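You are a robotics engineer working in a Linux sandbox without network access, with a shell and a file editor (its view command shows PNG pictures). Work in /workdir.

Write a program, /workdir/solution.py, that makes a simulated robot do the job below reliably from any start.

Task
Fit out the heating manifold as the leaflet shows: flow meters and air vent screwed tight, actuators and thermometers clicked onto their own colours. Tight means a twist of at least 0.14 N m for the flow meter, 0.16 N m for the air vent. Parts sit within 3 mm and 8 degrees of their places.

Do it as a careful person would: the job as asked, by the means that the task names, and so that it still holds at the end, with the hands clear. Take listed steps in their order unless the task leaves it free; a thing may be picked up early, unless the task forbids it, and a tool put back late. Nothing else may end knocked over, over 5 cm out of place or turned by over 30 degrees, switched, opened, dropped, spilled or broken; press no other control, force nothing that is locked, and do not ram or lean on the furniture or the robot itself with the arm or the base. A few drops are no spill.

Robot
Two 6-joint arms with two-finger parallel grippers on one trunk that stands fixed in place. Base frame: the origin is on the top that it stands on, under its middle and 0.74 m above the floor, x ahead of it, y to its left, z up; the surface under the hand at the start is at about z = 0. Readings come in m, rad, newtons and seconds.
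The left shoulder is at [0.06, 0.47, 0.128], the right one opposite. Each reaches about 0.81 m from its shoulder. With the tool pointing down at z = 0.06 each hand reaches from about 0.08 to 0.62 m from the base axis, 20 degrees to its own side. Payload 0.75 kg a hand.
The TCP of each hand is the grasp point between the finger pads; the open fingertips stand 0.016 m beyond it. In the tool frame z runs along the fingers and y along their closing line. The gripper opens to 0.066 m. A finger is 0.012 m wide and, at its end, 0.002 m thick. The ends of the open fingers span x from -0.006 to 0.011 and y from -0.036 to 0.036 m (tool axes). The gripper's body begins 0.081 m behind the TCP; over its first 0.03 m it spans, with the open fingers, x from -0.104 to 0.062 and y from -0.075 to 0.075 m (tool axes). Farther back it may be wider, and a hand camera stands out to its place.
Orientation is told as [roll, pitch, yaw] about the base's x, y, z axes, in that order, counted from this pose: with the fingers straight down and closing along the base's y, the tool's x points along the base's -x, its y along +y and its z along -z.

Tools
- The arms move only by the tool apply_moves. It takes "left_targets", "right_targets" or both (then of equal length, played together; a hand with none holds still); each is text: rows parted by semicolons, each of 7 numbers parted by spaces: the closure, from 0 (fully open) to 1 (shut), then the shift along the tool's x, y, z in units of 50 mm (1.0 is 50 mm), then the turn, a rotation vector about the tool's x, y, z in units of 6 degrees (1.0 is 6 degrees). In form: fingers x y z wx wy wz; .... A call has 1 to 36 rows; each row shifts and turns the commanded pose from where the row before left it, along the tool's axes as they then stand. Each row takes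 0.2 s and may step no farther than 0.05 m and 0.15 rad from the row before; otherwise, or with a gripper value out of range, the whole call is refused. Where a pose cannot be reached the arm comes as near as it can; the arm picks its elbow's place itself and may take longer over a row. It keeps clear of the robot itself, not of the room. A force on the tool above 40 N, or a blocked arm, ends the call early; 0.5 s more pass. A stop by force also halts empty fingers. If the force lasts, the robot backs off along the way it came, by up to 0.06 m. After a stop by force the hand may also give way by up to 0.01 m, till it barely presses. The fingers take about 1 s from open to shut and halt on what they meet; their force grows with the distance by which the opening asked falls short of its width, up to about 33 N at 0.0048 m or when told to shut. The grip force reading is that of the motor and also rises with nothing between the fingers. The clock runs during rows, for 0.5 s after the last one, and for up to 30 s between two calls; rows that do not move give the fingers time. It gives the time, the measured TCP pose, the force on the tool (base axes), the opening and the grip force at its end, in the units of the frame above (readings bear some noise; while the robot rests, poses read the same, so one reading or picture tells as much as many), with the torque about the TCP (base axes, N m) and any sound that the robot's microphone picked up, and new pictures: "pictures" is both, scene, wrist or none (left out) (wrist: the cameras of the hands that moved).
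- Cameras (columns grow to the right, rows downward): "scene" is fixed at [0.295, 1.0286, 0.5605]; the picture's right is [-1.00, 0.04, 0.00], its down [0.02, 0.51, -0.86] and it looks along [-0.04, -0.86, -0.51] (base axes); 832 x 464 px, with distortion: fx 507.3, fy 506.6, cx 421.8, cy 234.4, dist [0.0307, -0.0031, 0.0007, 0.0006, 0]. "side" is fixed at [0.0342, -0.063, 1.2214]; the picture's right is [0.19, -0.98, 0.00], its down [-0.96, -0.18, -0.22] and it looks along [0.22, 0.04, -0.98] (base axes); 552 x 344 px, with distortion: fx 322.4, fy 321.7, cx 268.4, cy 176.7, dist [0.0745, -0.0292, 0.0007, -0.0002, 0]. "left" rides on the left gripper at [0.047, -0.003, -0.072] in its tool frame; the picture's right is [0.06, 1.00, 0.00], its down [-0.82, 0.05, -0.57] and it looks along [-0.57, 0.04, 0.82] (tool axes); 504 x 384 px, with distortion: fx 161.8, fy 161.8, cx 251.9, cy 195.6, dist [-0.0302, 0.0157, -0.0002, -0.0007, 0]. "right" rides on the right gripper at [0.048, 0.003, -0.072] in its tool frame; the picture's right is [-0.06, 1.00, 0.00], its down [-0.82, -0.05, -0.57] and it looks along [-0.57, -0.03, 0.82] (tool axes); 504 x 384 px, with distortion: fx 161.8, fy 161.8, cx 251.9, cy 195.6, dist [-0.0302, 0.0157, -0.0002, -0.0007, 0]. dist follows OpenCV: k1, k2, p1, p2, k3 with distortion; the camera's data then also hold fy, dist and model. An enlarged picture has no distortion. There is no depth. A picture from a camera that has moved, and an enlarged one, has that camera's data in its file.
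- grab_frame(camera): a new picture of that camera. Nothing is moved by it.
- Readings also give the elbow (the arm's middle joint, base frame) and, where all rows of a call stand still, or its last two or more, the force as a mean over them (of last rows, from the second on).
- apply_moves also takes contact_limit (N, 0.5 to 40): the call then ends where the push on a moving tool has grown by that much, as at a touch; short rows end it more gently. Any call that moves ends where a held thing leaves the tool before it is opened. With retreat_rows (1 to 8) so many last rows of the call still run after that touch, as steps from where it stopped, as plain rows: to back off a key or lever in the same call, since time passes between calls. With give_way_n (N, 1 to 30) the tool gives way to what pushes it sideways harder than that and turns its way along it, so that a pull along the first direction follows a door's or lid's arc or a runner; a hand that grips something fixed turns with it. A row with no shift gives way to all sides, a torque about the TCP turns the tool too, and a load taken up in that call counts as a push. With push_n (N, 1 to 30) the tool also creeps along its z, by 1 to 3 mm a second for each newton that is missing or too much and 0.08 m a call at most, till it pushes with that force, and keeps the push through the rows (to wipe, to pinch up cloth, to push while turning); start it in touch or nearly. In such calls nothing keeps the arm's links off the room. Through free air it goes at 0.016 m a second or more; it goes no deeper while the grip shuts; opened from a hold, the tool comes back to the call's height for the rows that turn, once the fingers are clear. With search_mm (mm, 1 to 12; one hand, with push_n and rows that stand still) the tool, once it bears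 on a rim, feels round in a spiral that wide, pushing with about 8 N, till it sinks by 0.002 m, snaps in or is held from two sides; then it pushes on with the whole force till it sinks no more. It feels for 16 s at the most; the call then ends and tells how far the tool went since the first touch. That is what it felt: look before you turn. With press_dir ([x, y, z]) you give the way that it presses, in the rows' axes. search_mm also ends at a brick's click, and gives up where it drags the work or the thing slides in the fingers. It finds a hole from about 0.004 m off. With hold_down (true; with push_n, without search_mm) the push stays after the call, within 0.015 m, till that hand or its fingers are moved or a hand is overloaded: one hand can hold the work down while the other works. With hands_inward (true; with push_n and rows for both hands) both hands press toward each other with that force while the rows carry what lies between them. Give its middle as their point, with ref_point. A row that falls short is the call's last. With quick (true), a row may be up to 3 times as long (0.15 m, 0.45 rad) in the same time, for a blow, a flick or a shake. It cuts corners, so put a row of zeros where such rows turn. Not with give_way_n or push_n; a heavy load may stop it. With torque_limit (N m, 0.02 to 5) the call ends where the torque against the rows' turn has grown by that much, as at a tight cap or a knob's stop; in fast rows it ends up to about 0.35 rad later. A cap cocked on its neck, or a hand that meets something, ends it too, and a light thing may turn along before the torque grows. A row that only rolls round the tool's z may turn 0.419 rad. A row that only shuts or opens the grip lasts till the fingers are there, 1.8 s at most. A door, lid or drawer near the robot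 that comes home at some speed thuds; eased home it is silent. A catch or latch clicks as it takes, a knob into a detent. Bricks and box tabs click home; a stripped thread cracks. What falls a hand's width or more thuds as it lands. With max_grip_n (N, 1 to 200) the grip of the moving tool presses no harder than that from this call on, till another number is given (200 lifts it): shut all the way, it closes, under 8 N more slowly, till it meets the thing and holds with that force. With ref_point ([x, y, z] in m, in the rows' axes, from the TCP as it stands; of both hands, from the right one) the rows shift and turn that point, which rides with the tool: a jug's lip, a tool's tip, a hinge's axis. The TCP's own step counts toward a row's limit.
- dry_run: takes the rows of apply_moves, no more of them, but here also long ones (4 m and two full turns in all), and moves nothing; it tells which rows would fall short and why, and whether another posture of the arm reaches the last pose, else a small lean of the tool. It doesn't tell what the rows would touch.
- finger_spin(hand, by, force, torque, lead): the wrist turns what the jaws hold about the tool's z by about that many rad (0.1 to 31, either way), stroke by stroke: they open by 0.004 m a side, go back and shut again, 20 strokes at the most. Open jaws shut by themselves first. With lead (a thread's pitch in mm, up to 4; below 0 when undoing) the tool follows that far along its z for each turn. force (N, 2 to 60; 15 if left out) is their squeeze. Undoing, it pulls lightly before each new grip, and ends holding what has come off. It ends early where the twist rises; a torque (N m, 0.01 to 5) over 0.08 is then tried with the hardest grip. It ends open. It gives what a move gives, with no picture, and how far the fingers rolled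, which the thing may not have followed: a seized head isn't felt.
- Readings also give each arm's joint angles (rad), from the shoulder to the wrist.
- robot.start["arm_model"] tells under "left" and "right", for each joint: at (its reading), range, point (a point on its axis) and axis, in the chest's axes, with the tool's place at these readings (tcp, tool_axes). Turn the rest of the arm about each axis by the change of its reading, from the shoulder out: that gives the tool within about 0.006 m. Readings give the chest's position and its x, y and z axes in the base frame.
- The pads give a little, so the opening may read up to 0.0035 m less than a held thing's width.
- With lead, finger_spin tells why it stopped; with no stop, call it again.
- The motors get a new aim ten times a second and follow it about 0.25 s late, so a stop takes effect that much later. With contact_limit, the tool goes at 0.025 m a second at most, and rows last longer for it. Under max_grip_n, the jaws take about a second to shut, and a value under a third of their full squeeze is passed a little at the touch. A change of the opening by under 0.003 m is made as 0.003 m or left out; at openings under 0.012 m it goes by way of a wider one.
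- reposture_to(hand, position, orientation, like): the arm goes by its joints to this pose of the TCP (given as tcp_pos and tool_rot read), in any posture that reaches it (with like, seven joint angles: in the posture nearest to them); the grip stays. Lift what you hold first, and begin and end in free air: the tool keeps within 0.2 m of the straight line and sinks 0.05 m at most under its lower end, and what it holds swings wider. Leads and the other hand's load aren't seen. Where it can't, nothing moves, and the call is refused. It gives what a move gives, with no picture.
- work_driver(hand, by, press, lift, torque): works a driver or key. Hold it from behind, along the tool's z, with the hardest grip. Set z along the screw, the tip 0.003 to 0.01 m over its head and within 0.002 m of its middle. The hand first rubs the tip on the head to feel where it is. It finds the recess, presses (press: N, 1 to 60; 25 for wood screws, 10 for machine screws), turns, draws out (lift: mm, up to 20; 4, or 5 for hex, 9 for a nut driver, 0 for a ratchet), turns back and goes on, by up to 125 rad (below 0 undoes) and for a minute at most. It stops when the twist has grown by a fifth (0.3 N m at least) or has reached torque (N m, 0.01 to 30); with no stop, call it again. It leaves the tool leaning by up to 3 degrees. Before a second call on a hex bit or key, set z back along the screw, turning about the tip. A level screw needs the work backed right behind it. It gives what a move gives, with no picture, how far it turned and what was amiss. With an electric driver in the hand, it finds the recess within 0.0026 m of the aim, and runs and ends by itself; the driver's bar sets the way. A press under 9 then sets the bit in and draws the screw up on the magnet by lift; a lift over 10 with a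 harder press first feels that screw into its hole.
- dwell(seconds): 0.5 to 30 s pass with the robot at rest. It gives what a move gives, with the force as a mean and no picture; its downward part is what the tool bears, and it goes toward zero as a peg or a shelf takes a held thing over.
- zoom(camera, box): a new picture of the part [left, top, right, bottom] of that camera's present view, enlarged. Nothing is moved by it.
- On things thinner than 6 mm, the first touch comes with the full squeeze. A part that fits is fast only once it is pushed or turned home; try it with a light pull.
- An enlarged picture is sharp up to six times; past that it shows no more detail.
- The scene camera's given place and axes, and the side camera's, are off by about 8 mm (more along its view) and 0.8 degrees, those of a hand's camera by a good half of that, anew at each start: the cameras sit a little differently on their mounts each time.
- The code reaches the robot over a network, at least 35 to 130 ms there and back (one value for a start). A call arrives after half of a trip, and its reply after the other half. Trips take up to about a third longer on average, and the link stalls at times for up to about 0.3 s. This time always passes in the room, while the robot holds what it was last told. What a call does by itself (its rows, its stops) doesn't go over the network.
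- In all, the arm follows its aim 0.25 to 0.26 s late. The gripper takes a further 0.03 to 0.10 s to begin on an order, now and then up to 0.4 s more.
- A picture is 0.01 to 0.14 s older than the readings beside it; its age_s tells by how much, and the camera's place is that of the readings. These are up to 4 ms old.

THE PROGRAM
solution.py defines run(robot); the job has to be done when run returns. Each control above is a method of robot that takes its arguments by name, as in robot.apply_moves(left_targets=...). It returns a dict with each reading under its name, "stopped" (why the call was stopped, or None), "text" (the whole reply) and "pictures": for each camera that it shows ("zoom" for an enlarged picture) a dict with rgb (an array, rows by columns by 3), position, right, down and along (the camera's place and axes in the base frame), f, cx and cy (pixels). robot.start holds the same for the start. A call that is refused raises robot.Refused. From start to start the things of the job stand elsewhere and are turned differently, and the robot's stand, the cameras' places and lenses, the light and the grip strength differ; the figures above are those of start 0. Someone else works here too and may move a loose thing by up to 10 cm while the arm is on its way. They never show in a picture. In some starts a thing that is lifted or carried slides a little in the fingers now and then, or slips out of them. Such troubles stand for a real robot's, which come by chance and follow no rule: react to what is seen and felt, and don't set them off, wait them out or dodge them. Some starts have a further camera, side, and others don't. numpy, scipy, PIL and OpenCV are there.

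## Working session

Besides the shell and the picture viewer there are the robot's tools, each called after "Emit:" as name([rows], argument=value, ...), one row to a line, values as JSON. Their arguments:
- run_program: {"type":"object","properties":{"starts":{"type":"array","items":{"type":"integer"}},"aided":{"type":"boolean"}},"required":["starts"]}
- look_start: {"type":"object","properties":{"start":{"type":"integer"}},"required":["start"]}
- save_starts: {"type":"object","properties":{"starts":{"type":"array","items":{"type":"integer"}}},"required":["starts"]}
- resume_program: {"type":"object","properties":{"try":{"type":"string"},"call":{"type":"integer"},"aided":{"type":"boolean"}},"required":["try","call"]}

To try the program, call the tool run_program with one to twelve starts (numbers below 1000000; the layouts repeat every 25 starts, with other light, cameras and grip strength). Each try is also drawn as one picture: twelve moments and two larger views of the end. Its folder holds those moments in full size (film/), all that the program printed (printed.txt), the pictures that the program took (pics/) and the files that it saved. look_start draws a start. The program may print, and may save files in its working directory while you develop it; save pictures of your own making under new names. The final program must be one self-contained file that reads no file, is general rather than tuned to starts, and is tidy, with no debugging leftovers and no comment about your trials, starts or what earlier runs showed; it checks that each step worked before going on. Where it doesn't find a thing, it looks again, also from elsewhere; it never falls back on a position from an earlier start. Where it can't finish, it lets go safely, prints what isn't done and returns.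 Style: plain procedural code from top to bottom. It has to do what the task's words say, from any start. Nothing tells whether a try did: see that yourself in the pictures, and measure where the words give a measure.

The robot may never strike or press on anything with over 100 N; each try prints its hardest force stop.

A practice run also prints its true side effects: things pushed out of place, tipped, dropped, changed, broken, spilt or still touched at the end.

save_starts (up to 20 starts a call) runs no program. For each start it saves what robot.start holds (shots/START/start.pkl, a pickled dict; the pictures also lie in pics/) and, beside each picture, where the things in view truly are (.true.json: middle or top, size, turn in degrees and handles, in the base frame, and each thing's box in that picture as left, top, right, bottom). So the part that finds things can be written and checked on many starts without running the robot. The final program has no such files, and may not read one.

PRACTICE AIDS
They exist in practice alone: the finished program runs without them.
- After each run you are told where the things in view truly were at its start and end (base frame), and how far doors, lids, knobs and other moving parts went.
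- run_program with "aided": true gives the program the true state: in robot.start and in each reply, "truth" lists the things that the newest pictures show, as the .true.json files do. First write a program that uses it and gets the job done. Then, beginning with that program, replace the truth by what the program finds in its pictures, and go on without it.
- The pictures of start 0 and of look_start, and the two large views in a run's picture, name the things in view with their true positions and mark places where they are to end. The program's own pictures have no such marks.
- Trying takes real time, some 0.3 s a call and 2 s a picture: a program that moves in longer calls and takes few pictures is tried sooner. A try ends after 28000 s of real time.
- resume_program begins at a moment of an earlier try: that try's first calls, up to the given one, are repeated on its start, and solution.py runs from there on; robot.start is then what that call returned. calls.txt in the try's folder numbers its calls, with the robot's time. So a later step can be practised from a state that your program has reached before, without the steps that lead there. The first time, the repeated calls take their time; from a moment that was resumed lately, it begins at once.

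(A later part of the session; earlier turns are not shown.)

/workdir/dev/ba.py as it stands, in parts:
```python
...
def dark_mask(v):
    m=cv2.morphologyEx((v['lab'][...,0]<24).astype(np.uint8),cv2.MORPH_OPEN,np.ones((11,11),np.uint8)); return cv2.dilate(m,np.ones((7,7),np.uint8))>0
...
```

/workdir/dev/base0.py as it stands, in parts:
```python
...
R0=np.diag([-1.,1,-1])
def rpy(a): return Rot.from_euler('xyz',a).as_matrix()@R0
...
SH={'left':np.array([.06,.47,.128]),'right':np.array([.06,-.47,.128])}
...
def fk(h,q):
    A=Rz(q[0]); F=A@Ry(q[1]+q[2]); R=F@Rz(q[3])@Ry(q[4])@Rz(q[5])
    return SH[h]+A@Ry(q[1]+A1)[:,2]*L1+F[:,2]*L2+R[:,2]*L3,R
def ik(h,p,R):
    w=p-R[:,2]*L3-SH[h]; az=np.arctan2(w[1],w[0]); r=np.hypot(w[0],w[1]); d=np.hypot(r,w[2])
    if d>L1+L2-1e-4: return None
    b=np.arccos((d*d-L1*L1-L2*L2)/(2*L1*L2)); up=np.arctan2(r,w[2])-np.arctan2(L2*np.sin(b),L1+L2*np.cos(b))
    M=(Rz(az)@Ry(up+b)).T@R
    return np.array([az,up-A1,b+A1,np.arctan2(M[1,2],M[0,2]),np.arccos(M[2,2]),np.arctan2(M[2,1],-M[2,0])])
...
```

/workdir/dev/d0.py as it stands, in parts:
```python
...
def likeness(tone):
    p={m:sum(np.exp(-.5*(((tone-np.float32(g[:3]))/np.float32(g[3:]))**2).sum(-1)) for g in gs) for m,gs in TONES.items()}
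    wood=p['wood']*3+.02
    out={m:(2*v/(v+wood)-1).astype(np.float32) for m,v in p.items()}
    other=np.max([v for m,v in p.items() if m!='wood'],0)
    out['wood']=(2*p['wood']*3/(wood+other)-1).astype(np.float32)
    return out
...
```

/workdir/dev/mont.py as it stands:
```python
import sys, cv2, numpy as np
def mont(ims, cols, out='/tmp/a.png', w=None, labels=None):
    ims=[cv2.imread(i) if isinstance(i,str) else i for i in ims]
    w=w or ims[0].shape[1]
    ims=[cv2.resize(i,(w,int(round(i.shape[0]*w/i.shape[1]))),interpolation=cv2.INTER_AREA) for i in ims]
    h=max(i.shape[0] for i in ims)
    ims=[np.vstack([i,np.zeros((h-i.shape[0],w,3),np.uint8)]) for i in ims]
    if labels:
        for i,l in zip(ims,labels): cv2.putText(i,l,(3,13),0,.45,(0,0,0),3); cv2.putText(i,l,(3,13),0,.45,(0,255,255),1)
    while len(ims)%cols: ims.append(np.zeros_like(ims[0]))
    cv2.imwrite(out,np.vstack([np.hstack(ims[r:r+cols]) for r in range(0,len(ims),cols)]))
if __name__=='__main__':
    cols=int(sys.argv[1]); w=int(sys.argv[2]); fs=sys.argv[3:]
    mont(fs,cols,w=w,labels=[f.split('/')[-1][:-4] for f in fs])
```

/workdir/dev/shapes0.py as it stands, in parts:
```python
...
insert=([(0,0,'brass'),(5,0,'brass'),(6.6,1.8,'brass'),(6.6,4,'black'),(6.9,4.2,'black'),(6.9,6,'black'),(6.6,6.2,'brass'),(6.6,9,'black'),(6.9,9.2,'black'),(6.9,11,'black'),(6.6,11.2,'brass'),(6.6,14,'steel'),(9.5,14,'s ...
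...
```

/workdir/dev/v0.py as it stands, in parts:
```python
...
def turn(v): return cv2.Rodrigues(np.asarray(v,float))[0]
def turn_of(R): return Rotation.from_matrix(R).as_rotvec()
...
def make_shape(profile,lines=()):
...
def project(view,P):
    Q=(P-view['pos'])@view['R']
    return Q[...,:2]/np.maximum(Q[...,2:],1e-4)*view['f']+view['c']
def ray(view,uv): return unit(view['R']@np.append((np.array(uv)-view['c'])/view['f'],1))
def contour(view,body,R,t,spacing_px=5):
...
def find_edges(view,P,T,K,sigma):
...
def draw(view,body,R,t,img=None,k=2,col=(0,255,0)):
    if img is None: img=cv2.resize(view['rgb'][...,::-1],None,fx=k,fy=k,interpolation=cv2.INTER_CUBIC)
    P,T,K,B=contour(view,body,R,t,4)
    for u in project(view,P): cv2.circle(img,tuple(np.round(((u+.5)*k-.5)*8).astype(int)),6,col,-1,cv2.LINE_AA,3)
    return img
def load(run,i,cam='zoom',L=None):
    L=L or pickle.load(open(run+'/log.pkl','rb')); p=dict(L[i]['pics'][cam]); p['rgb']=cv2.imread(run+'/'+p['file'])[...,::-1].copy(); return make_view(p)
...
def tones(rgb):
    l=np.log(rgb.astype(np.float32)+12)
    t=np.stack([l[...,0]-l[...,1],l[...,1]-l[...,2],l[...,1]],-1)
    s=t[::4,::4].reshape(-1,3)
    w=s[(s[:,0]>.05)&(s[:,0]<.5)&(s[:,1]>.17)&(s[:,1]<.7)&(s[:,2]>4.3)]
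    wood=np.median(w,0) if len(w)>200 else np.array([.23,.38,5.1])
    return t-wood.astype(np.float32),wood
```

View /tmp/a.png

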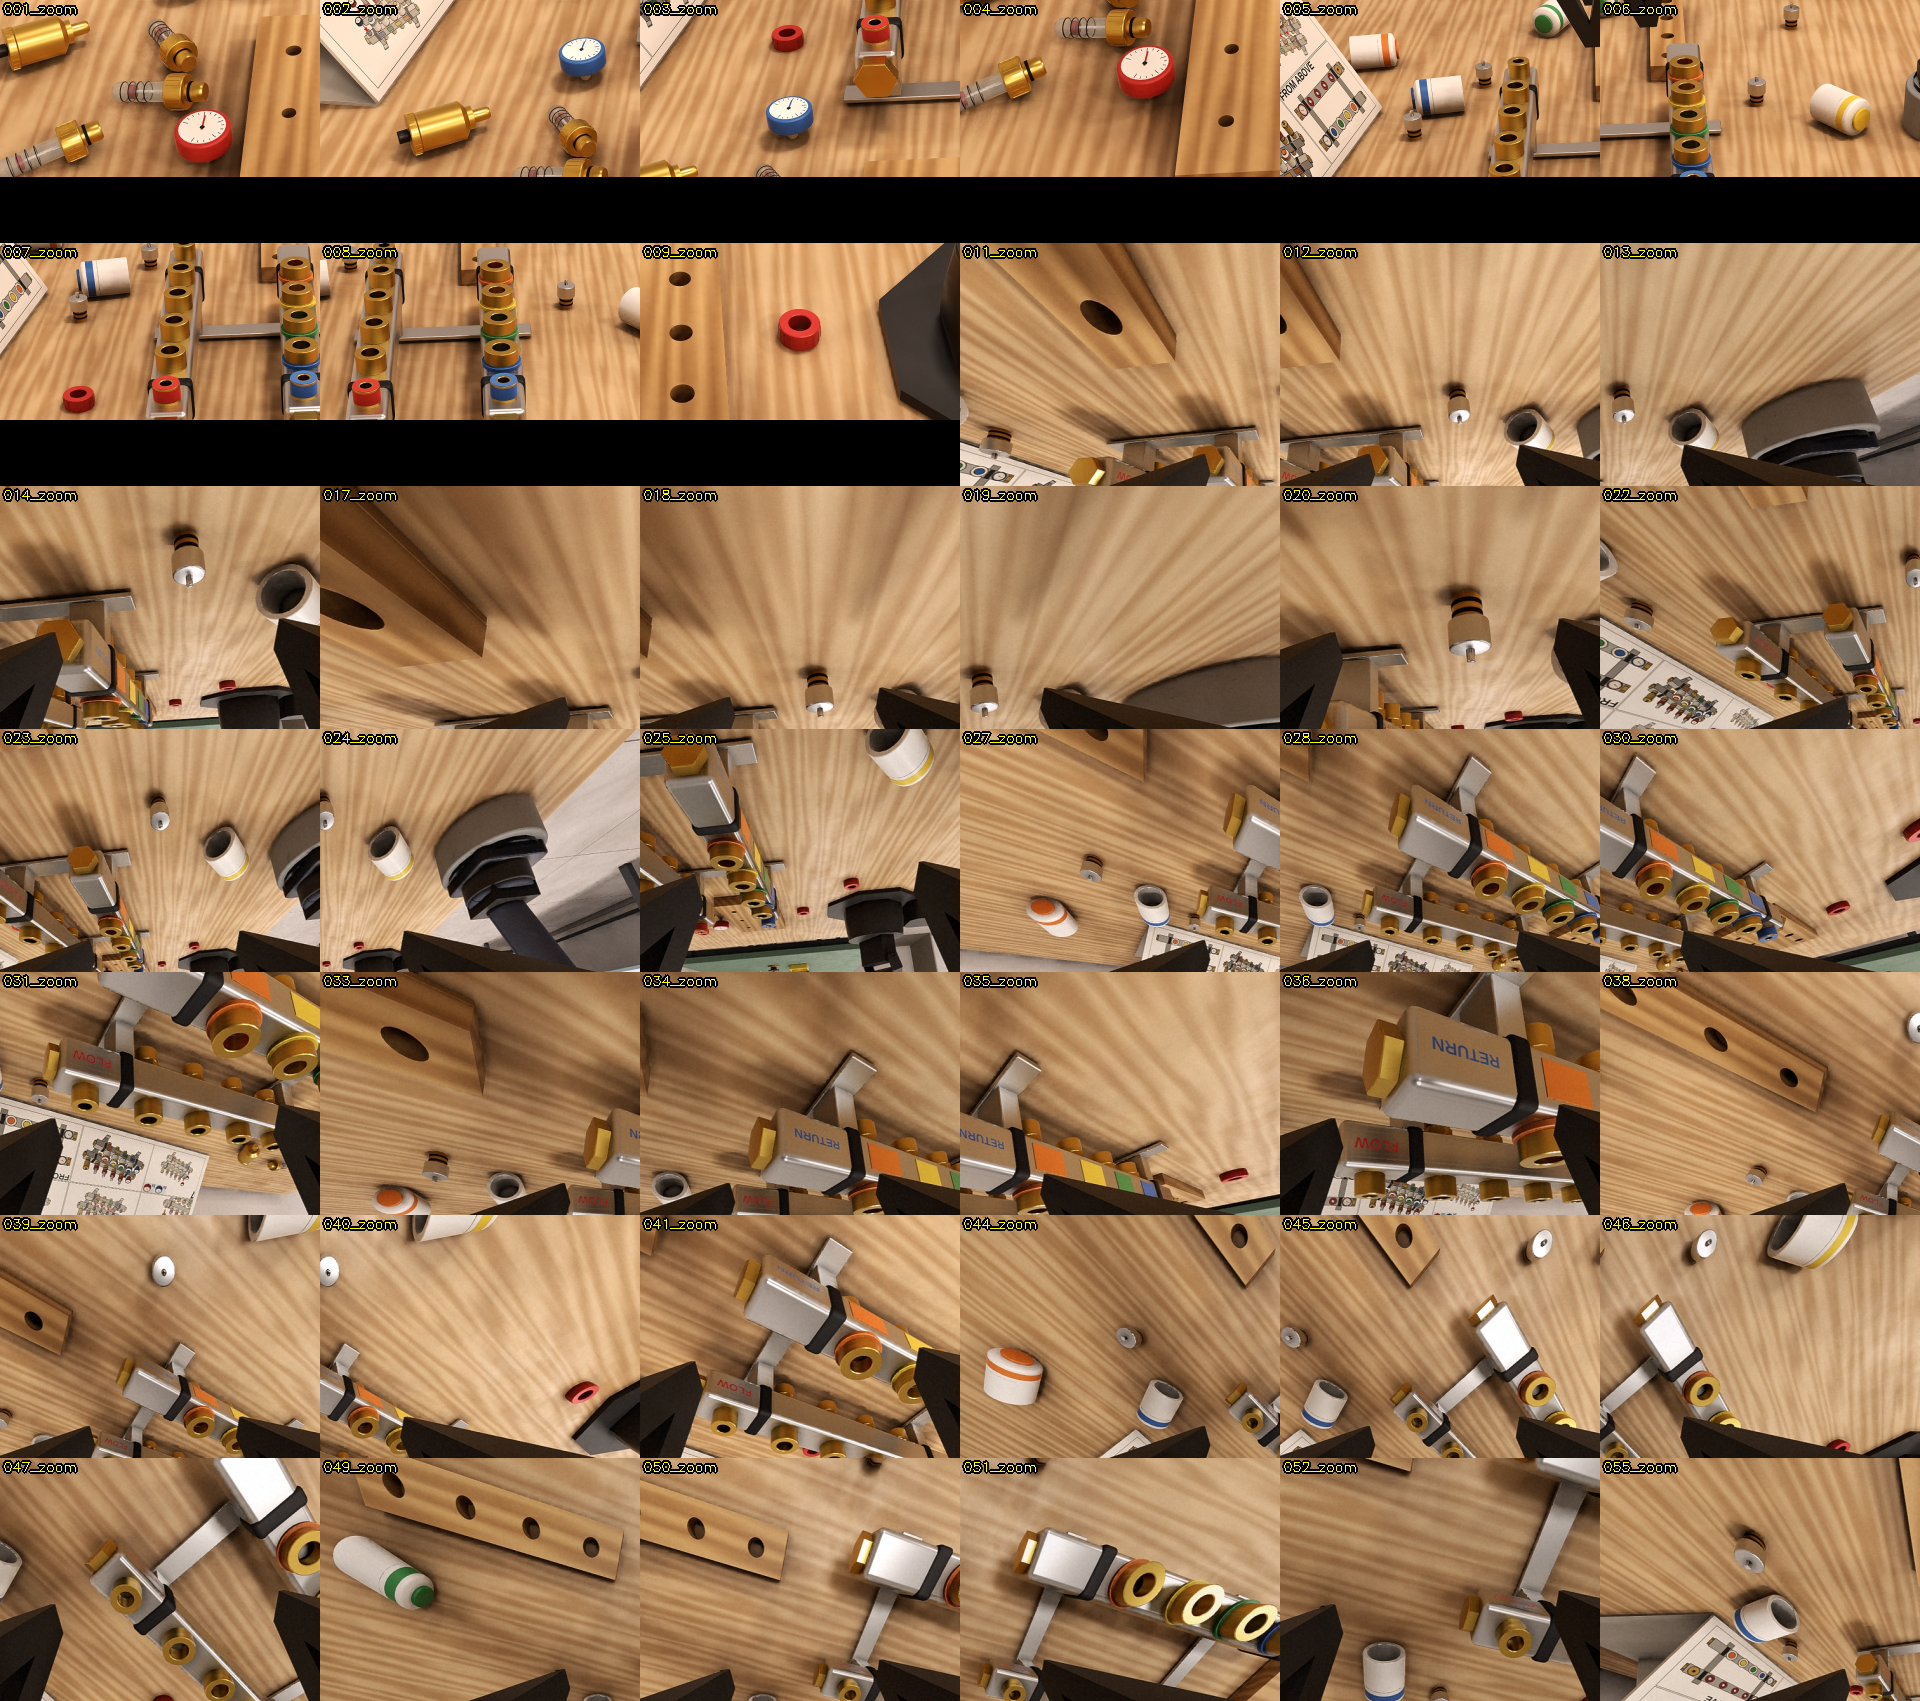

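```bash
cd /workdir; cp /tmp/ba?.pkl dev/; python3 - <<'E'
import sys; sys.path.insert(0,'dev')
import pickle, numpy as np
from mont import mont
for s in (0,4,9):
    w,V=pickle.load(open(f'dev/ba{s}.pkl','rb'))
    print(s,[(v['i'],len(v['use']),round(v['sd'][:3].max()*1000,1)) for v in V])
s=4
mont([f'runs/006_start{s}/im{i:04d}_zoom.png' for i in (34,36,38,40,42,44,104,106,108,110,112,114)],4,w=480,labels=[str(i) for i in (34,36,38,40,42,44,104,106,108,110,112,114)])
E
```

```text
0 [(28, 3, np.float64(4.5)), (30, 3, np.float64(3.7)), (32, 2, np.float64(11.3)), (34, 2, np.float64(7.9)), (36, 3, np.float64(1.6)), (38, 2, np.float64(8.4)), (40, 3, np.float64(1.7)), (42, 2, np.float64(8.1)), (44, 2, np.float64(5.4)), (46, 2, np.float64(6.6)), (48, 3, np.float64(7.0)), (50, 3, np.float64(4.2)), (52, 3, np.float64(3.1)), (54, 3, np.float64(2.4)), (56, 2, np.float64(7.7)), (98, 4, np.float64(1.6)), (100, 4, np.float64(1.3)), (102, 3, np.float64(6.6)), (104, 3, np.float64(7.5)), (106, 5, np.float64(1.3)), (108, 5, np.float64(1.6)), (110, 4, np.float64(3.0)), (112, 3, np.float64(3.6)), (114, 3, np.float64(2.2)), (116, 3, np.float64(3.6)), (122, 2, np.float64(4.3)), (126, 2, np.float64(4.6))]
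4 [(26, 4, np.float64(4.8)), (28, 8, np.float64(0.9)), (30, 5, np.float64(1.8)), (32, 4, np.float64(5.9)), (34, 2, np.float64(15.2)), (36, 2, np.float64(9.3)), (38, 6, np.float64(1.1)), (40, 3, np.float64(2.9)), (42, 2, np.float64(8.0)), (44, 3, np.float64(4.9)), (46, 2, np.float64(9.2)), (48, 3, np.float64(2.9)), (50, 3, np.float64(1.9)), (52, 4, np.float64(2.0)), (54, 2, np.float64(3.0)), (56, 4, np.float64(1.0)), (58, 3, np.float64(7.1)), (96, 2, np.float64(10.3)), (98, 5, np.float64(2.5)), (100, 4, np.float64(1.3)), (102, 4, np.float64(1.7)), (104, 4, np.float64(2.2)), (106, 5, np.float64(0.9)), (108, 4, np.float64(1.8)), (110, 4, np.float64(2.7)), (112, 3, np.float64(4.6)), (114, 4, np.float64(2.9)), (116, 3, np.float64(2.8)), (122, 2, np.float64(7.1)), (124, 2, np.float64(2.4)), (126, 3, np.float64(2.7)), (128, 2, np.float64(4.9))]
9 [(26, 2, np.float64(13.8)), (28, 7, np.float64(0.8)), (30, 4, np.float64(1.7)), (32, 2, np.float64(10.9)), (34, 2, np.float64(11.0)), (36, 4, np.float64(1.6)), (38, 3, np.float64(7.5)), (40, 2, np.float64(7.4)), (42, 4, np.float64(3.3)), (44, 3, np.float64(5.0)), (46, 3, np.float64(5.5)), (48, 2, np.float64(4.5)), (52, 3, np.float64(3.4)), (54, 4, np.float64(1.5)), (56, 3, np.float64(6.0)), (58, 3, np.float64(6.9)), (98, 2, np.float64(9.2)), (106, 3, np.float64(5.9)), (108, 2, np.float64(6.0)), (110, 2, np.float64(10.2)), (112, 3, np.float64(6.1)), (114, 4, np.float64(4.2)), (116, 2, np.float64(9.6))]
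```

View /tmp/a.png

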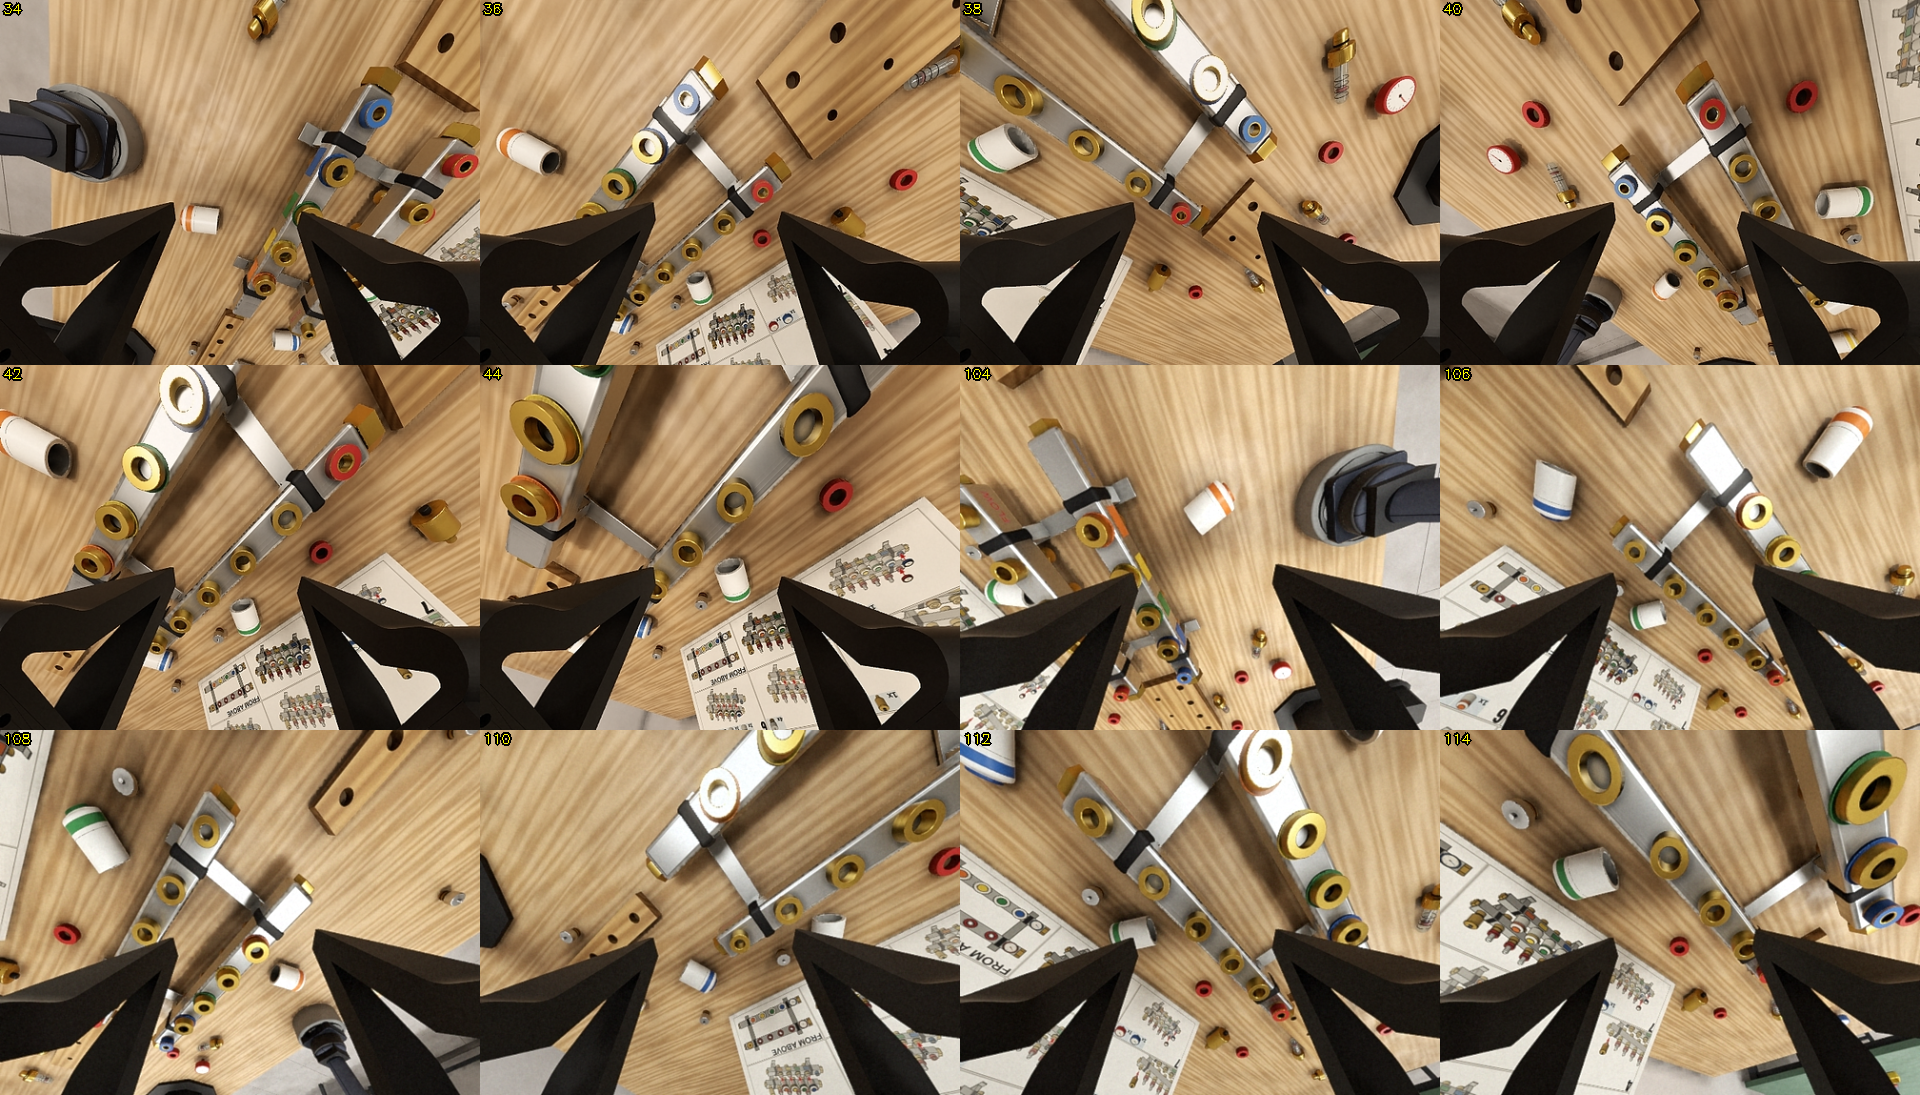

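```bash
cd /workdir; cat > dev/cal0.py <<'E'
import sys; sys.path.insert(0,'/workdir/dev')
from d0 import *; import base0 as B
from ba import dark_mask
from scipy.optimize import least_squares
def calibrated(s):
    world,views=pickle.load(open(f'/workdir/dev/ba{s}.pkl','rb')); run=f'/workdir/runs/006_start{s}'; L=pickle.load(open(run+'/log.pkl','rb')); out={}
    for h in ('left','right'):
        V=[v for v in views if v['hand']==h and len(v['use'])>=2]
        def prep(v):
            p,R=np.array(v['read'][h+'_tcp_pos']),B.rpy(v['read'][h+'_tool_rot']); v['qq']=B.ik(h,p,R); v['cp']=R.T@(v['pos0']-p); v['cR']=R.T@v['R0']
        for v in V: prep(v); v['P']=np.array([world[k][2] for k in v['use']])
        def cam(v,x):
            p,R=B.fk(h,v['qq']+x[:6]); pos=p+R@(v['cp']+x[6:9]); T=turn(x[15:18])
            return T@(pos-B.SH[h])+B.SH[h]+x[12:15],T@R@turn(x[9:12])@v['cR']
        def res(x):
            out=[]
            for v in V:
                pos,Rc=cam(v,x); out.append(((v['P']-pos)@Rc-(v['P']-v['pos'])@v['R']).ravel()*1000*np.tile([1,1,.3],len(v['P'])))
            return np.concatenate(out+[x[:6]/[.02,.02,.02,.05,.03,.1],x[6:9]/.004,x[9:12]/.007,x[12:15]/.005,x[15:18]/.01])
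        r=least_squares(res,np.zeros(18),x_scale=.01,loss='soft_l1')
        for i,d in enumerate(L):
            if d['tag']=='survey' and 'zoom' in d['pics'] and d['cam']==h:
                v=load(run,i,'zoom',L); v.update(i=i,hand=h,pos0=v['pos'].copy(),R0=v['R'].copy(),read=L[i-1]); prep(v); v['pos'],v['R']=cam(v,r.x); v['dark']=dark_mask(v); out[i]=v
    return world,out
E
python3 - <<'E'
import sys; sys.path.insert(0,'dev')
from cal0 import *
np.set_printoptions(precision=1,suppress=True,linewidth=200)
w,V=calibrated(4)
C={38:((960,0),dict(n2=(1154,15),n1=(1211,77),nb=(1254,128),f3=(1017,96),f2=(1085,145),f1=(1138,183),fr=(1181,214))),
36:((480,0),dict(nb=(686,99),n1=(649,147),n2=(618,184),fr=(762,191),f1=(725,224),f2=(692,249),f3=(665,272))),
40:((1440,0),dict(fr=(1712,113),f1=(1745,167),f2=(1767,211),nb=(1627,187),n1=(1658,224),n2=(1684,254),n3=(1708,280),n4=(1728,301))),
106:((1440,365),dict(v=(1634,551),f4=(1674,588),f3=(1706,617),f2=(1733,641),f1=(1757,662),n4=(1755,511),n3=(1783,552))),
108:((0,730),dict(v=(205,830),f4=(171,888),f3=(146,931),n4=(257,949),n3=(228,980),n2=(204,1005),n1=(184,1025))),
112:((960,730),dict(v=(1092,818),f4=(1155,883),f3=(1198,927),f2=(1232,963),f1=(1258,991),n4=(1265,763),n3=(1302,834),n2=(1330,890)))}
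for k in 'fr f1 f2 f3 f4 v nb n1 n2 n3 n4'.split():
    A=np.zeros((3,3)); b=np.zeros(3); rs=[]
    for i,(o,d) in C.items():
        if k in d:
            r=ray(V[i],(np.array(d[k])-o)*504/480); M=np.eye(3)-np.outer(r,r); A+=M; b+=M@V[i]['pos']; rs.append((M,V[i]['pos']))
    p=np.linalg.solve(A,b); print(k,p*1000,np.array([np.linalg.norm(M@(p-c)) for M,c in rs])*1000)
E
```

```text
fr [380.2 141.9  86.3] [0.3 0.4 0.3]
f1 [380.3  86.4  89.3] [1.6 0.5 2.  1.6 0.7]
f2 [379.5  31.6  88.2] [0.6 1.9 1.  1.2 0.3]
f3 [380.3 -23.9  85.3] [1.  1.5 2.4 1.4 0.2]
f4 [381.4 -79.3  84.6] [1.  1.  0.6]
v [ 381.3 -138.6   85.2] [0.3 0.3 0.4]
nb [268.6 141.5  84.6] [1.6 0.3 1.9]
n1 [268.5  85.9  84.8] [1.6 1.  0.8 0.9]
n2 [268.3  31.7  85.1] [0.4 0.8 1.  0.4 0.6]
n3 [269.4 -25.4  86.2] [0.6 0.7 0.6 0.6]
n4 [269.6 -80.2  84.9] [0.4 0.7 1.4 1.6]
```

```bash
cd /workdir; python3 dev/mont.py 2 800 runs/007_start4/im0043_zoom.png runs/007_start4/im0047_zoom.png runs/005_start0/pics/051_zoom.png runs/005_start0/pics/008_zoom.png; cat dev/refine.py
```

```text
import sys; sys.path.insert(0,'/workdir/dev')
from v0 import *; from mont import mont
def refine(text,par,fixed,obs,rounds=12,start=.0012):
    names=[k for k in par if k not in fixed]; par=dict(par); par0=dict(par)
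    def build(p): return make_shape(*eval(text,{},p))
    for it in range(rounds):
        sh=build(par); n=len(names)
        D=[]
        for k in names:
            p=dict(par); p[k]+=.01; s2=build(p); D.append((np.vstack([s2['rz'],s2['lines']])-np.vstack([sh['rz'],sh['lines']]))/.01)
        D=np.array(D); nv=len(sh['rz'])
        A=np.eye(n)/1.5**2; b=np.array([par0[k]-par[k] for k in names])/1.5**2; qs=[]
        for o in obs:
            v,R,t=o; body=[(sh,np.zeros(3))]
            R,t,q,_=fit([v],body,R,t,(.03,.1),max(.0004,start*.8**it),3); o[1:]=R,t; qs.append(q)
            P,T,K,B=contour(v,body,R,t,4); px=v['f']/np.linalg.norm(t-v['pos']); sigma=max(1.5,start*.8**it*px)
            uv,nn,e,w,ins=find_edges(v,P,T,K,sigma); G=jac(v,P,nn); X=(P-t)@R
            rad=np.column_stack([X[:,:2]/np.linalg.norm(X[:,:2],axis=1)[:,None],0*X[:,0]])@R.T
            i0=np.where(K<0,nv-1-K,K%100); i1=np.where(K>=100,(i0+1)%nv,i0)
            Dm=(D[:,i0]+D[:,i1])/2
            Js=(Dm[...,0]*(G*rad).sum(1)+Dm[...,1]*(G@R[:,2])).T
            Jp=np.hstack([G,np.cross(P-t,G)]); ww=w/(1+(e/(.6*sigma))**2)/sigma**2
            App=Jp.T@(Jp*ww[:,None])+np.diag([1e3]*3+[100]*3); Aps=Jp.T@(Js*ww[:,None]); Z=np.linalg.solve(App,Aps).T
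            A+=Js.T@(Js*ww[:,None])-Z@Aps; b+=Js.T@(e*ww)-Z@(Jp.T@(e*ww))
        x=np.linalg.solve(A,b)
        for k,d in zip(names,x): par[k]+=d
    sd=np.sqrt(np.diag(np.linalg.inv(A)))
    print(' '.join(f'{k}={par[k]:.2f}'+('?' if s>.3 else '') for k,s in zip(names,sd)),'q',np.round(qs,2)[:12])
    return build(par),par
def crop(v,sh,R,t):
    img=draw(v,[(sh,np.zeros(3))],R,t); c=project(v,t+R[:,2]*sh['high']/2)*2; d=(t+R[:,2]*sh['high']/2-v['pos'])@v['R'][:,2]; w=int(np.hypot(sh['high']/2,sh['radius'])*v['f']/d*2.2)
    return cv2.getRectSubPix(img,(2*w,2*w),tuple(c))
DEF=dict(
meter=("[(0,0,'brass'),(rc,0,'brass'),(rs,zc,'brass'),(rs,o0,'black'),(ro,o0+.2,'black'),(ro,o1-.2,'black'),(rs,o1,'brass'),(rs,n0,'brass'),(rn-.8,n0,'brass'),(rn,n0+.8,'brass'),(rn,n1-.8,'brass'),(rn-.8,n1,'brass'),(rt,n1,'glass'),(rt,zt,'glass'),(rt*.7,H-1.5,'glass'),(rt*.35,H,'glass'),(0,H,'')],[(rl,l0),(rl,l1),(rl,l2),(rl,l3)]",
 dict(rc=4.5,rs=6.3,zc=2,o0=10,o1=12.3,ro=6.8,n0=14,rn=12.4,n1=28,rt=7.2,zt=64,H=69,rl=7.3,l0=42,l1=48,l2=54,l3=60),['H','n0']),
vent=("[(0,0,'brass'),(rc,0,'brass'),(rs,zc,'brass'),(rs,z1,'brass'),(r1,z1,'brass'),(r1,z2,'brass'),(r2,z2,'brass'),(rb,z3,'brass'),(rb,z4,'brass'),(rl,z4,'brass'),(rl,z5,'brass'),(rk,z5,'black'),(rk,H-.7,'black'),(rk-.7,H,'black'),(0,H,'')],[]",
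 dict(rc=3.3,rs=4.7,zc=2,z1=14,r1=8,z2=18.5,r2=11.5,rb=15,z3=22.5,z4=54,rl=15.8,z5=59,rk=4.5,H=66),['rb','z5']),
actuator=("[(ri,0,'white'),(r,0,'white'),(r,b0,'band'),(r,b1,'white'),(r,z1,'white'),(r1,z2,'white'),(rk,z2,'band'),(rk,H,'band'),(0,H,''),(0,30,'inner'),(ri,30,'inner')],[(r+.05,l0)]",
 dict(ri=15.5,r=19.5,b0=38,b1=46,z1=48.5,r1=16,z2=53,rk=11.5,H=55,l0=34),['H']),
dial=("[(0,0,'steel'),(rc,0,'steel'),(rs,1.5,'steel'),(rs,z1,'band'),(r-1,z1,'band'),(r,z1+1,'band'),(r,H-1.5,'band'),(r-1.2,H,'band'),(rw,H,'white'),(0,H,'')],[]",
 dict(rc=3,rs=4,z1=15,r=19,H=29,rw=16.3),['r']),
collar=("[(ri,0,'red'),(r,0,'red'),(r,H,'red'),(ri,H,'red')],[]",dict(ri=7.6,r=13.8,H=13),['r']),
insert=("[(0,0,'brass'),(rc,0,'brass'),(rs,1.5,'brass'),(rs,a0,'black'),(ro,a0+.2,'black'),(ro,a1-.2,'black'),(rs,a1,'brass'),(rs,b0,'black'),(ro,b0+.2,'black'),(ro,b1-.2,'black'),(rs,b1,'brass'),(rs,z1,'steel'),(r,z1,'steel'),(r,z2-.7,'top'),(r-.7,z2,'top'),(rp,z2,'steel'),(rp,H,'steel'),(0,H,'')],[]",
 dict(rc=5,rs=6.3,a0=3.5,a1=6,b0=8.5,b1=11,ro=6.7,z1=14,r=9.5,z2=26,rp=1.6,H=32),['r','z2']),
)
if __name__=='__main__':
    res=pickle.load(open('/tmp/res.pkl','rb')); obs={k:[] for k in DEF}
    for name,run,i,R,t in res:
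        if i!=33: obs[name].append([load(run,i),R,t])
    import json
    def old(n):
        p=json.load(open(f'runs/005_start0/pics/{n:03d}_zoom.json')); p['rgb']=cv2.imread(f'runs/005_start0/pics/{n:03d}_zoom.png')[...,::-1].copy(); return make_view(p)
    def stand(v,b,H):
        r=ray(v,b); return [v,np.eye(3),v['pos']+r*(H-v['pos'][2])/r[2]-UP*H]
    def lie(v,a,b,H,za,zb):
        ra,rb=ray(v,a),ray(v,b); A=v['pos']+ra*(za-v['pos'][2])/ra[2]; B=v['pos']+rb*(zb-v['pos'][2])/rb[2]; s=H/np.linalg.norm(B-A)
        return [v,frame_of(unit(B-A)),v['pos']+(A-v['pos'])*s]
    obs['insert']+=[stand(old(20),(301,277),.032),stand(old(6),(408,198),.032),stand(old(5),(343,288),.032),stand(old(45),(417,44),.032)]
    obs['collar']+=[stand(old(3),(383,83),.013),stand(load('runs/007_start4',4),(596,56),.013),stand(load('runs/007_start4',9),(256,242),.013)]
    obs['dial']+=[stand(old(3),(387,281),.029),stand(old(1),(526,329),.029)]
    obs['meter']+=[lie(old(1),(534,237),(291,241),.069,.015,.005),lie(old(4),(490,66),(247,70),.069,.015,.005)]
    obs['vent']+=[lie(old(2),(440,291),(205,357),.066,.014,.016)]
    obs['actuator']+=[lie(old(52),(165,308),(164,400),.055,.0195,.0195),lie(old(5),(474,243),(342,253),.055,.0195,.0195)]
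    out=[]
    for k,(text,par,fixed) in DEF.items():
        for o in obs[k]: o[1:]=fit([o[0]],[(make_shape(*eval(text,{},par)),np.zeros(3))],o[1],o[2],(.03,.05),.002,12)[:2]
        print(k,end=' '); sh,par=refine(text,par,fixed,obs[k])
        out+=[crop(o[0],sh,o[1],o[2]) for o in (obs[k][:3] if k in('meter','vent','insert') else obs[k][-1:])]
    mont(out,4,w=400)
```

View /tmp/a.png

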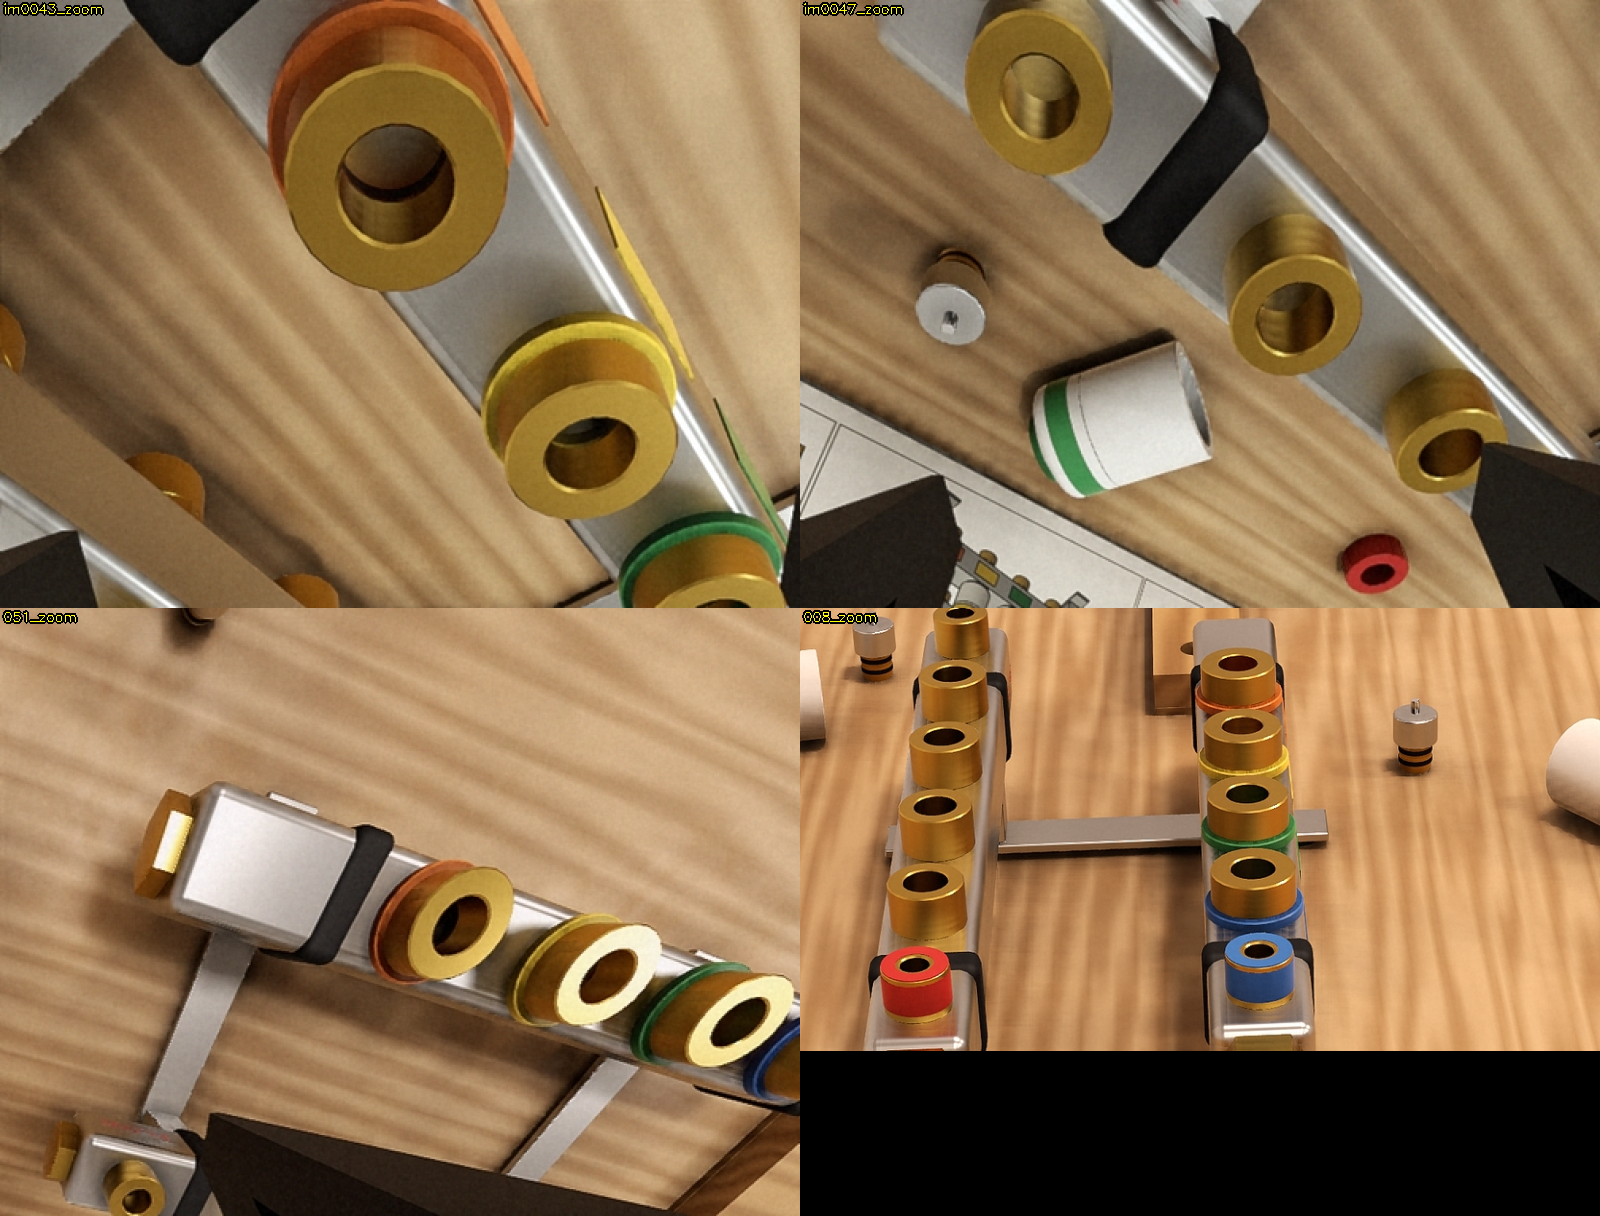

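```bash
cd /workdir; cat > dev/man0.py <<'E'
import sys; sys.path.insert(0,'/workdir/dev')
from cal0 import *; from mont import mont
np.set_printoptions(precision=2,suppress=True,linewidth=200)
def prof(p):
    g=lambda ro,ri:[(ri,-p['h'],''),(ro,-p['h'],'brass'),(ro,0,'brass'),(ri,0,'brass')]
    far=g(p['fo'],p['fi']); vent=g(p['vo'],p['vi'])
    seat=[(p['si'],-p['h'],''),(p['sr'],-p['h'],'blue'),(p['sr'],-p['sz'],'blue'),(p['so'],-p['sz'],'brass'),(p['so'],0,'brass'),(p['si'],0,'brass')]
    th=[(p['ti'],-p['h'],''),(p['to'],-p['h'],'red'),(p['to'],0,'red'),(p['ti'],0,'brass')]
    ys=np.array([1.5,.5,-.5,-1.5])*55; a=p['a']
    return [(far,(a,y,0)) for y in ys]+[(vent,(a,p['vy'],p['vz'])),(th,(a,p['ty'],p['tz'])),(th,(-a,p['ty'],p['tz']))]+[(seat,(-a,y+p['sy'],p['z2'])) for y in ys]
def build(p): return [(make_shape(a),np.array(o)/1000) for a,o in prof(p)]
par=dict(h=16,fo=13,fi=7,vo=11,vi=5.2,si=7,so=14,sr=17,sz=13,ti=4.8,to=11,a=55.5,vy=-141,ty=138,vz=0,tz=0,sy=0,z2=0)
def edges(v,body,R,t,sig):
    P,T,K,B=contour(v,body,R,t,4)
    if not len(P): return None
    uv,nn,e,w,ins=find_edges(v,P,T,K,sig); u=np.clip(uv.round().astype(int),0,np.array(v['dark'].shape[::-1])-1); ins&=~v['dark'][u[:,1],u[:,0]]
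    X=(P-t)@R; ins&=X[:,2]>-par['h']/1000+.0005
    return P,K,B,nn,e,w*ins,ins
if __name__=='__main__':
    obs=[]
    for s,c in ((4,(.3245,.003,0)),(0,None),(9,None)):
        w,V=calibrated(s); V={i:v for i,v in V.items() if i in (30,34,36,38,40,42,44,100,104,106,108,110,112,114)}
        body=build(par)
        if c is None:
            # coarse search on brass colour of port tops
            maps={i:cv2.GaussianBlur(likeness(tones(v['rgb'])[0])['brass'],(0,0),2) for i,v in V.items()}
            ring=np.array([o+[.0105*np.cos(a),.0105*np.sin(a),0] for sh,o in body for a in np.arange(6)*np.pi/3]); best=(-1e9,)
            for yaw in np.radians(np.arange(-16,16.1,1.5)):
                g=np.stack(np.meshgrid(np.arange(.27,.42,.004),np.arange(-.09,.09,.004),[.086]),-1).reshape(-1,1,3); P=g+ring@turn([0,0,yaw]).T; sc=0
                for i,v in V.items():
                    uv=project(v,P).astype(np.float32); sc=sc+cv2.remap(maps[i]+1,uv[...,0],uv[...,1],cv2.INTER_LINEAR).sum(1)
                if sc.max()>best[0]: best=(sc.max(),*g[sc.argmax(),0,:2],yaw)
            c=best[1:]
        R,t,q,_=fit(list(V.values()),body,turn([0,0,c[2]]),np.array([c[0],c[1],.086]),(.01,.05),.003,10); print(s,t*1000,np.degrees(turn_of(R)),q)
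        for v in V.values():
            R1,t1,q,_=fit([v],body,R,t,(.003,.01),.0015,6); obs.append([v,R1,t1,s])
    names=[k for k in par if k!='h']; par0=dict(par)
    for it in range(8):
        body=build(par); n=len(names); D=[]
        for k in names:
            p=dict(par); p[k]+=.01; D.append([((s2['rz']-s1['rz'])/.01,(o2-o1)/.01) for (s1,o1),(s2,o2) in zip(body,build(p))])
        A=np.eye(n)/2**2; b=np.array([par0[k]-par[k] for k in names])/2**2; qs=[]
        for o in obs:
            v,R,t,s=o; sig=max(1.3,2.5*.8**it); E=edges(v,body,R,t,sig)
            if E is None: continue
            P,K,B,nn,e,w,ins=E; G=jac(v,P,nn); X=(P-t)@R-np.array([body[i][1] for i in B])
            rad=np.column_stack([X[:,:2]/np.linalg.norm(X[:,:2],axis=1)[:,None],0*X[:,0]])@R.T
            Dm=np.array([[d[i][0][k%100] for i,k in zip(B,K)] for d in D]); Do=np.array([[d[i][1] for i in B] for d in D])
            Js=(Dm[...,0]*(G*rad).sum(1)+Dm[...,1]*(G@R[:,2])+((Do@R.T)*G).sum(-1)).T
            Jp=np.hstack([G,np.cross(P-t,G)]); ww=w/(1+(e/(.6*sig))**2)/sig**2
            App=Jp.T@(Jp*ww[:,None])+np.diag([1e4]*3+[1e3]*3); Aps=Jp.T@(Js*ww[:,None]); Z=np.linalg.solve(App,Aps).T
            A+=Js.T@(Js*ww[:,None])-Z@Aps; b+=Js.T@(e*ww)-Z@(Jp.T@(e*ww)); x=np.linalg.solve(App,Jp.T@(e*ww)); o[1]=turn(x[3:])@R; o[2]=t+x[:3]; qs.append((w*(abs(e)<1.3)).sum()/max(1,ins.sum()))
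        x=np.linalg.solve(A,b)
        for k,d in zip(names,x): par[k]+=d
    sd=np.sqrt(np.diag(np.linalg.inv(A))); print(' '.join(f'{k}={par[k]:.2f}({s:.2f})' for k,s in zip(names,sd)),np.round(qs,2))
    mont([draw(o[0],build(par),o[1],o[2]) for o in (obs[5],obs[6],obs[14+12],obs[28+5])],2,w=900)
E
time python3 dev/man0.py
```

```text
4 [324.73   3.39  90.87] [0.03 0.12 0.01] 0.6788356329805108
0 [325.55  47.02  87.82] [ 0.3  -0.61  0.47] 0.35409602994600065
9 [324.99   2.55  90.21] [0.1  0.03 0.04] 0.5906824454485949
fo=12.92(0.02) fi=7.38(0.03) vo=10.85(0.07) vi=5.31(0.11) si=7.36(0.04) so=14.12(0.02) sr=16.85(0.03) sz=13.31(0.10) ti=4.93(0.09) to=10.96(0.05) a=55.01(0.03) vy=-140.50(0.13) ty=137.31(0.10) vz=0.18(0.29) tz=0.61(0.20) sy=0.02(0.06) z2=-0.05(0.20) [0.85 0.83 0.87 0.86 0.89 0.86 0.85 0.8  0.84 0.84 0.86 0.84 0.83 0.83 0.61 0.57 0.63 0.64 0.58 0.55 0.46 0.42 0.59 0.53 0.6  0.4  0.56 0.46 0.82 0.85 0.85 0.86 0.88 0.84 0.84 0.84 0.87 0.86 0.9
 0.84 0.86 0.86]
real	0m15.075s
user	0m14.856s
sys	0m0.522s
```

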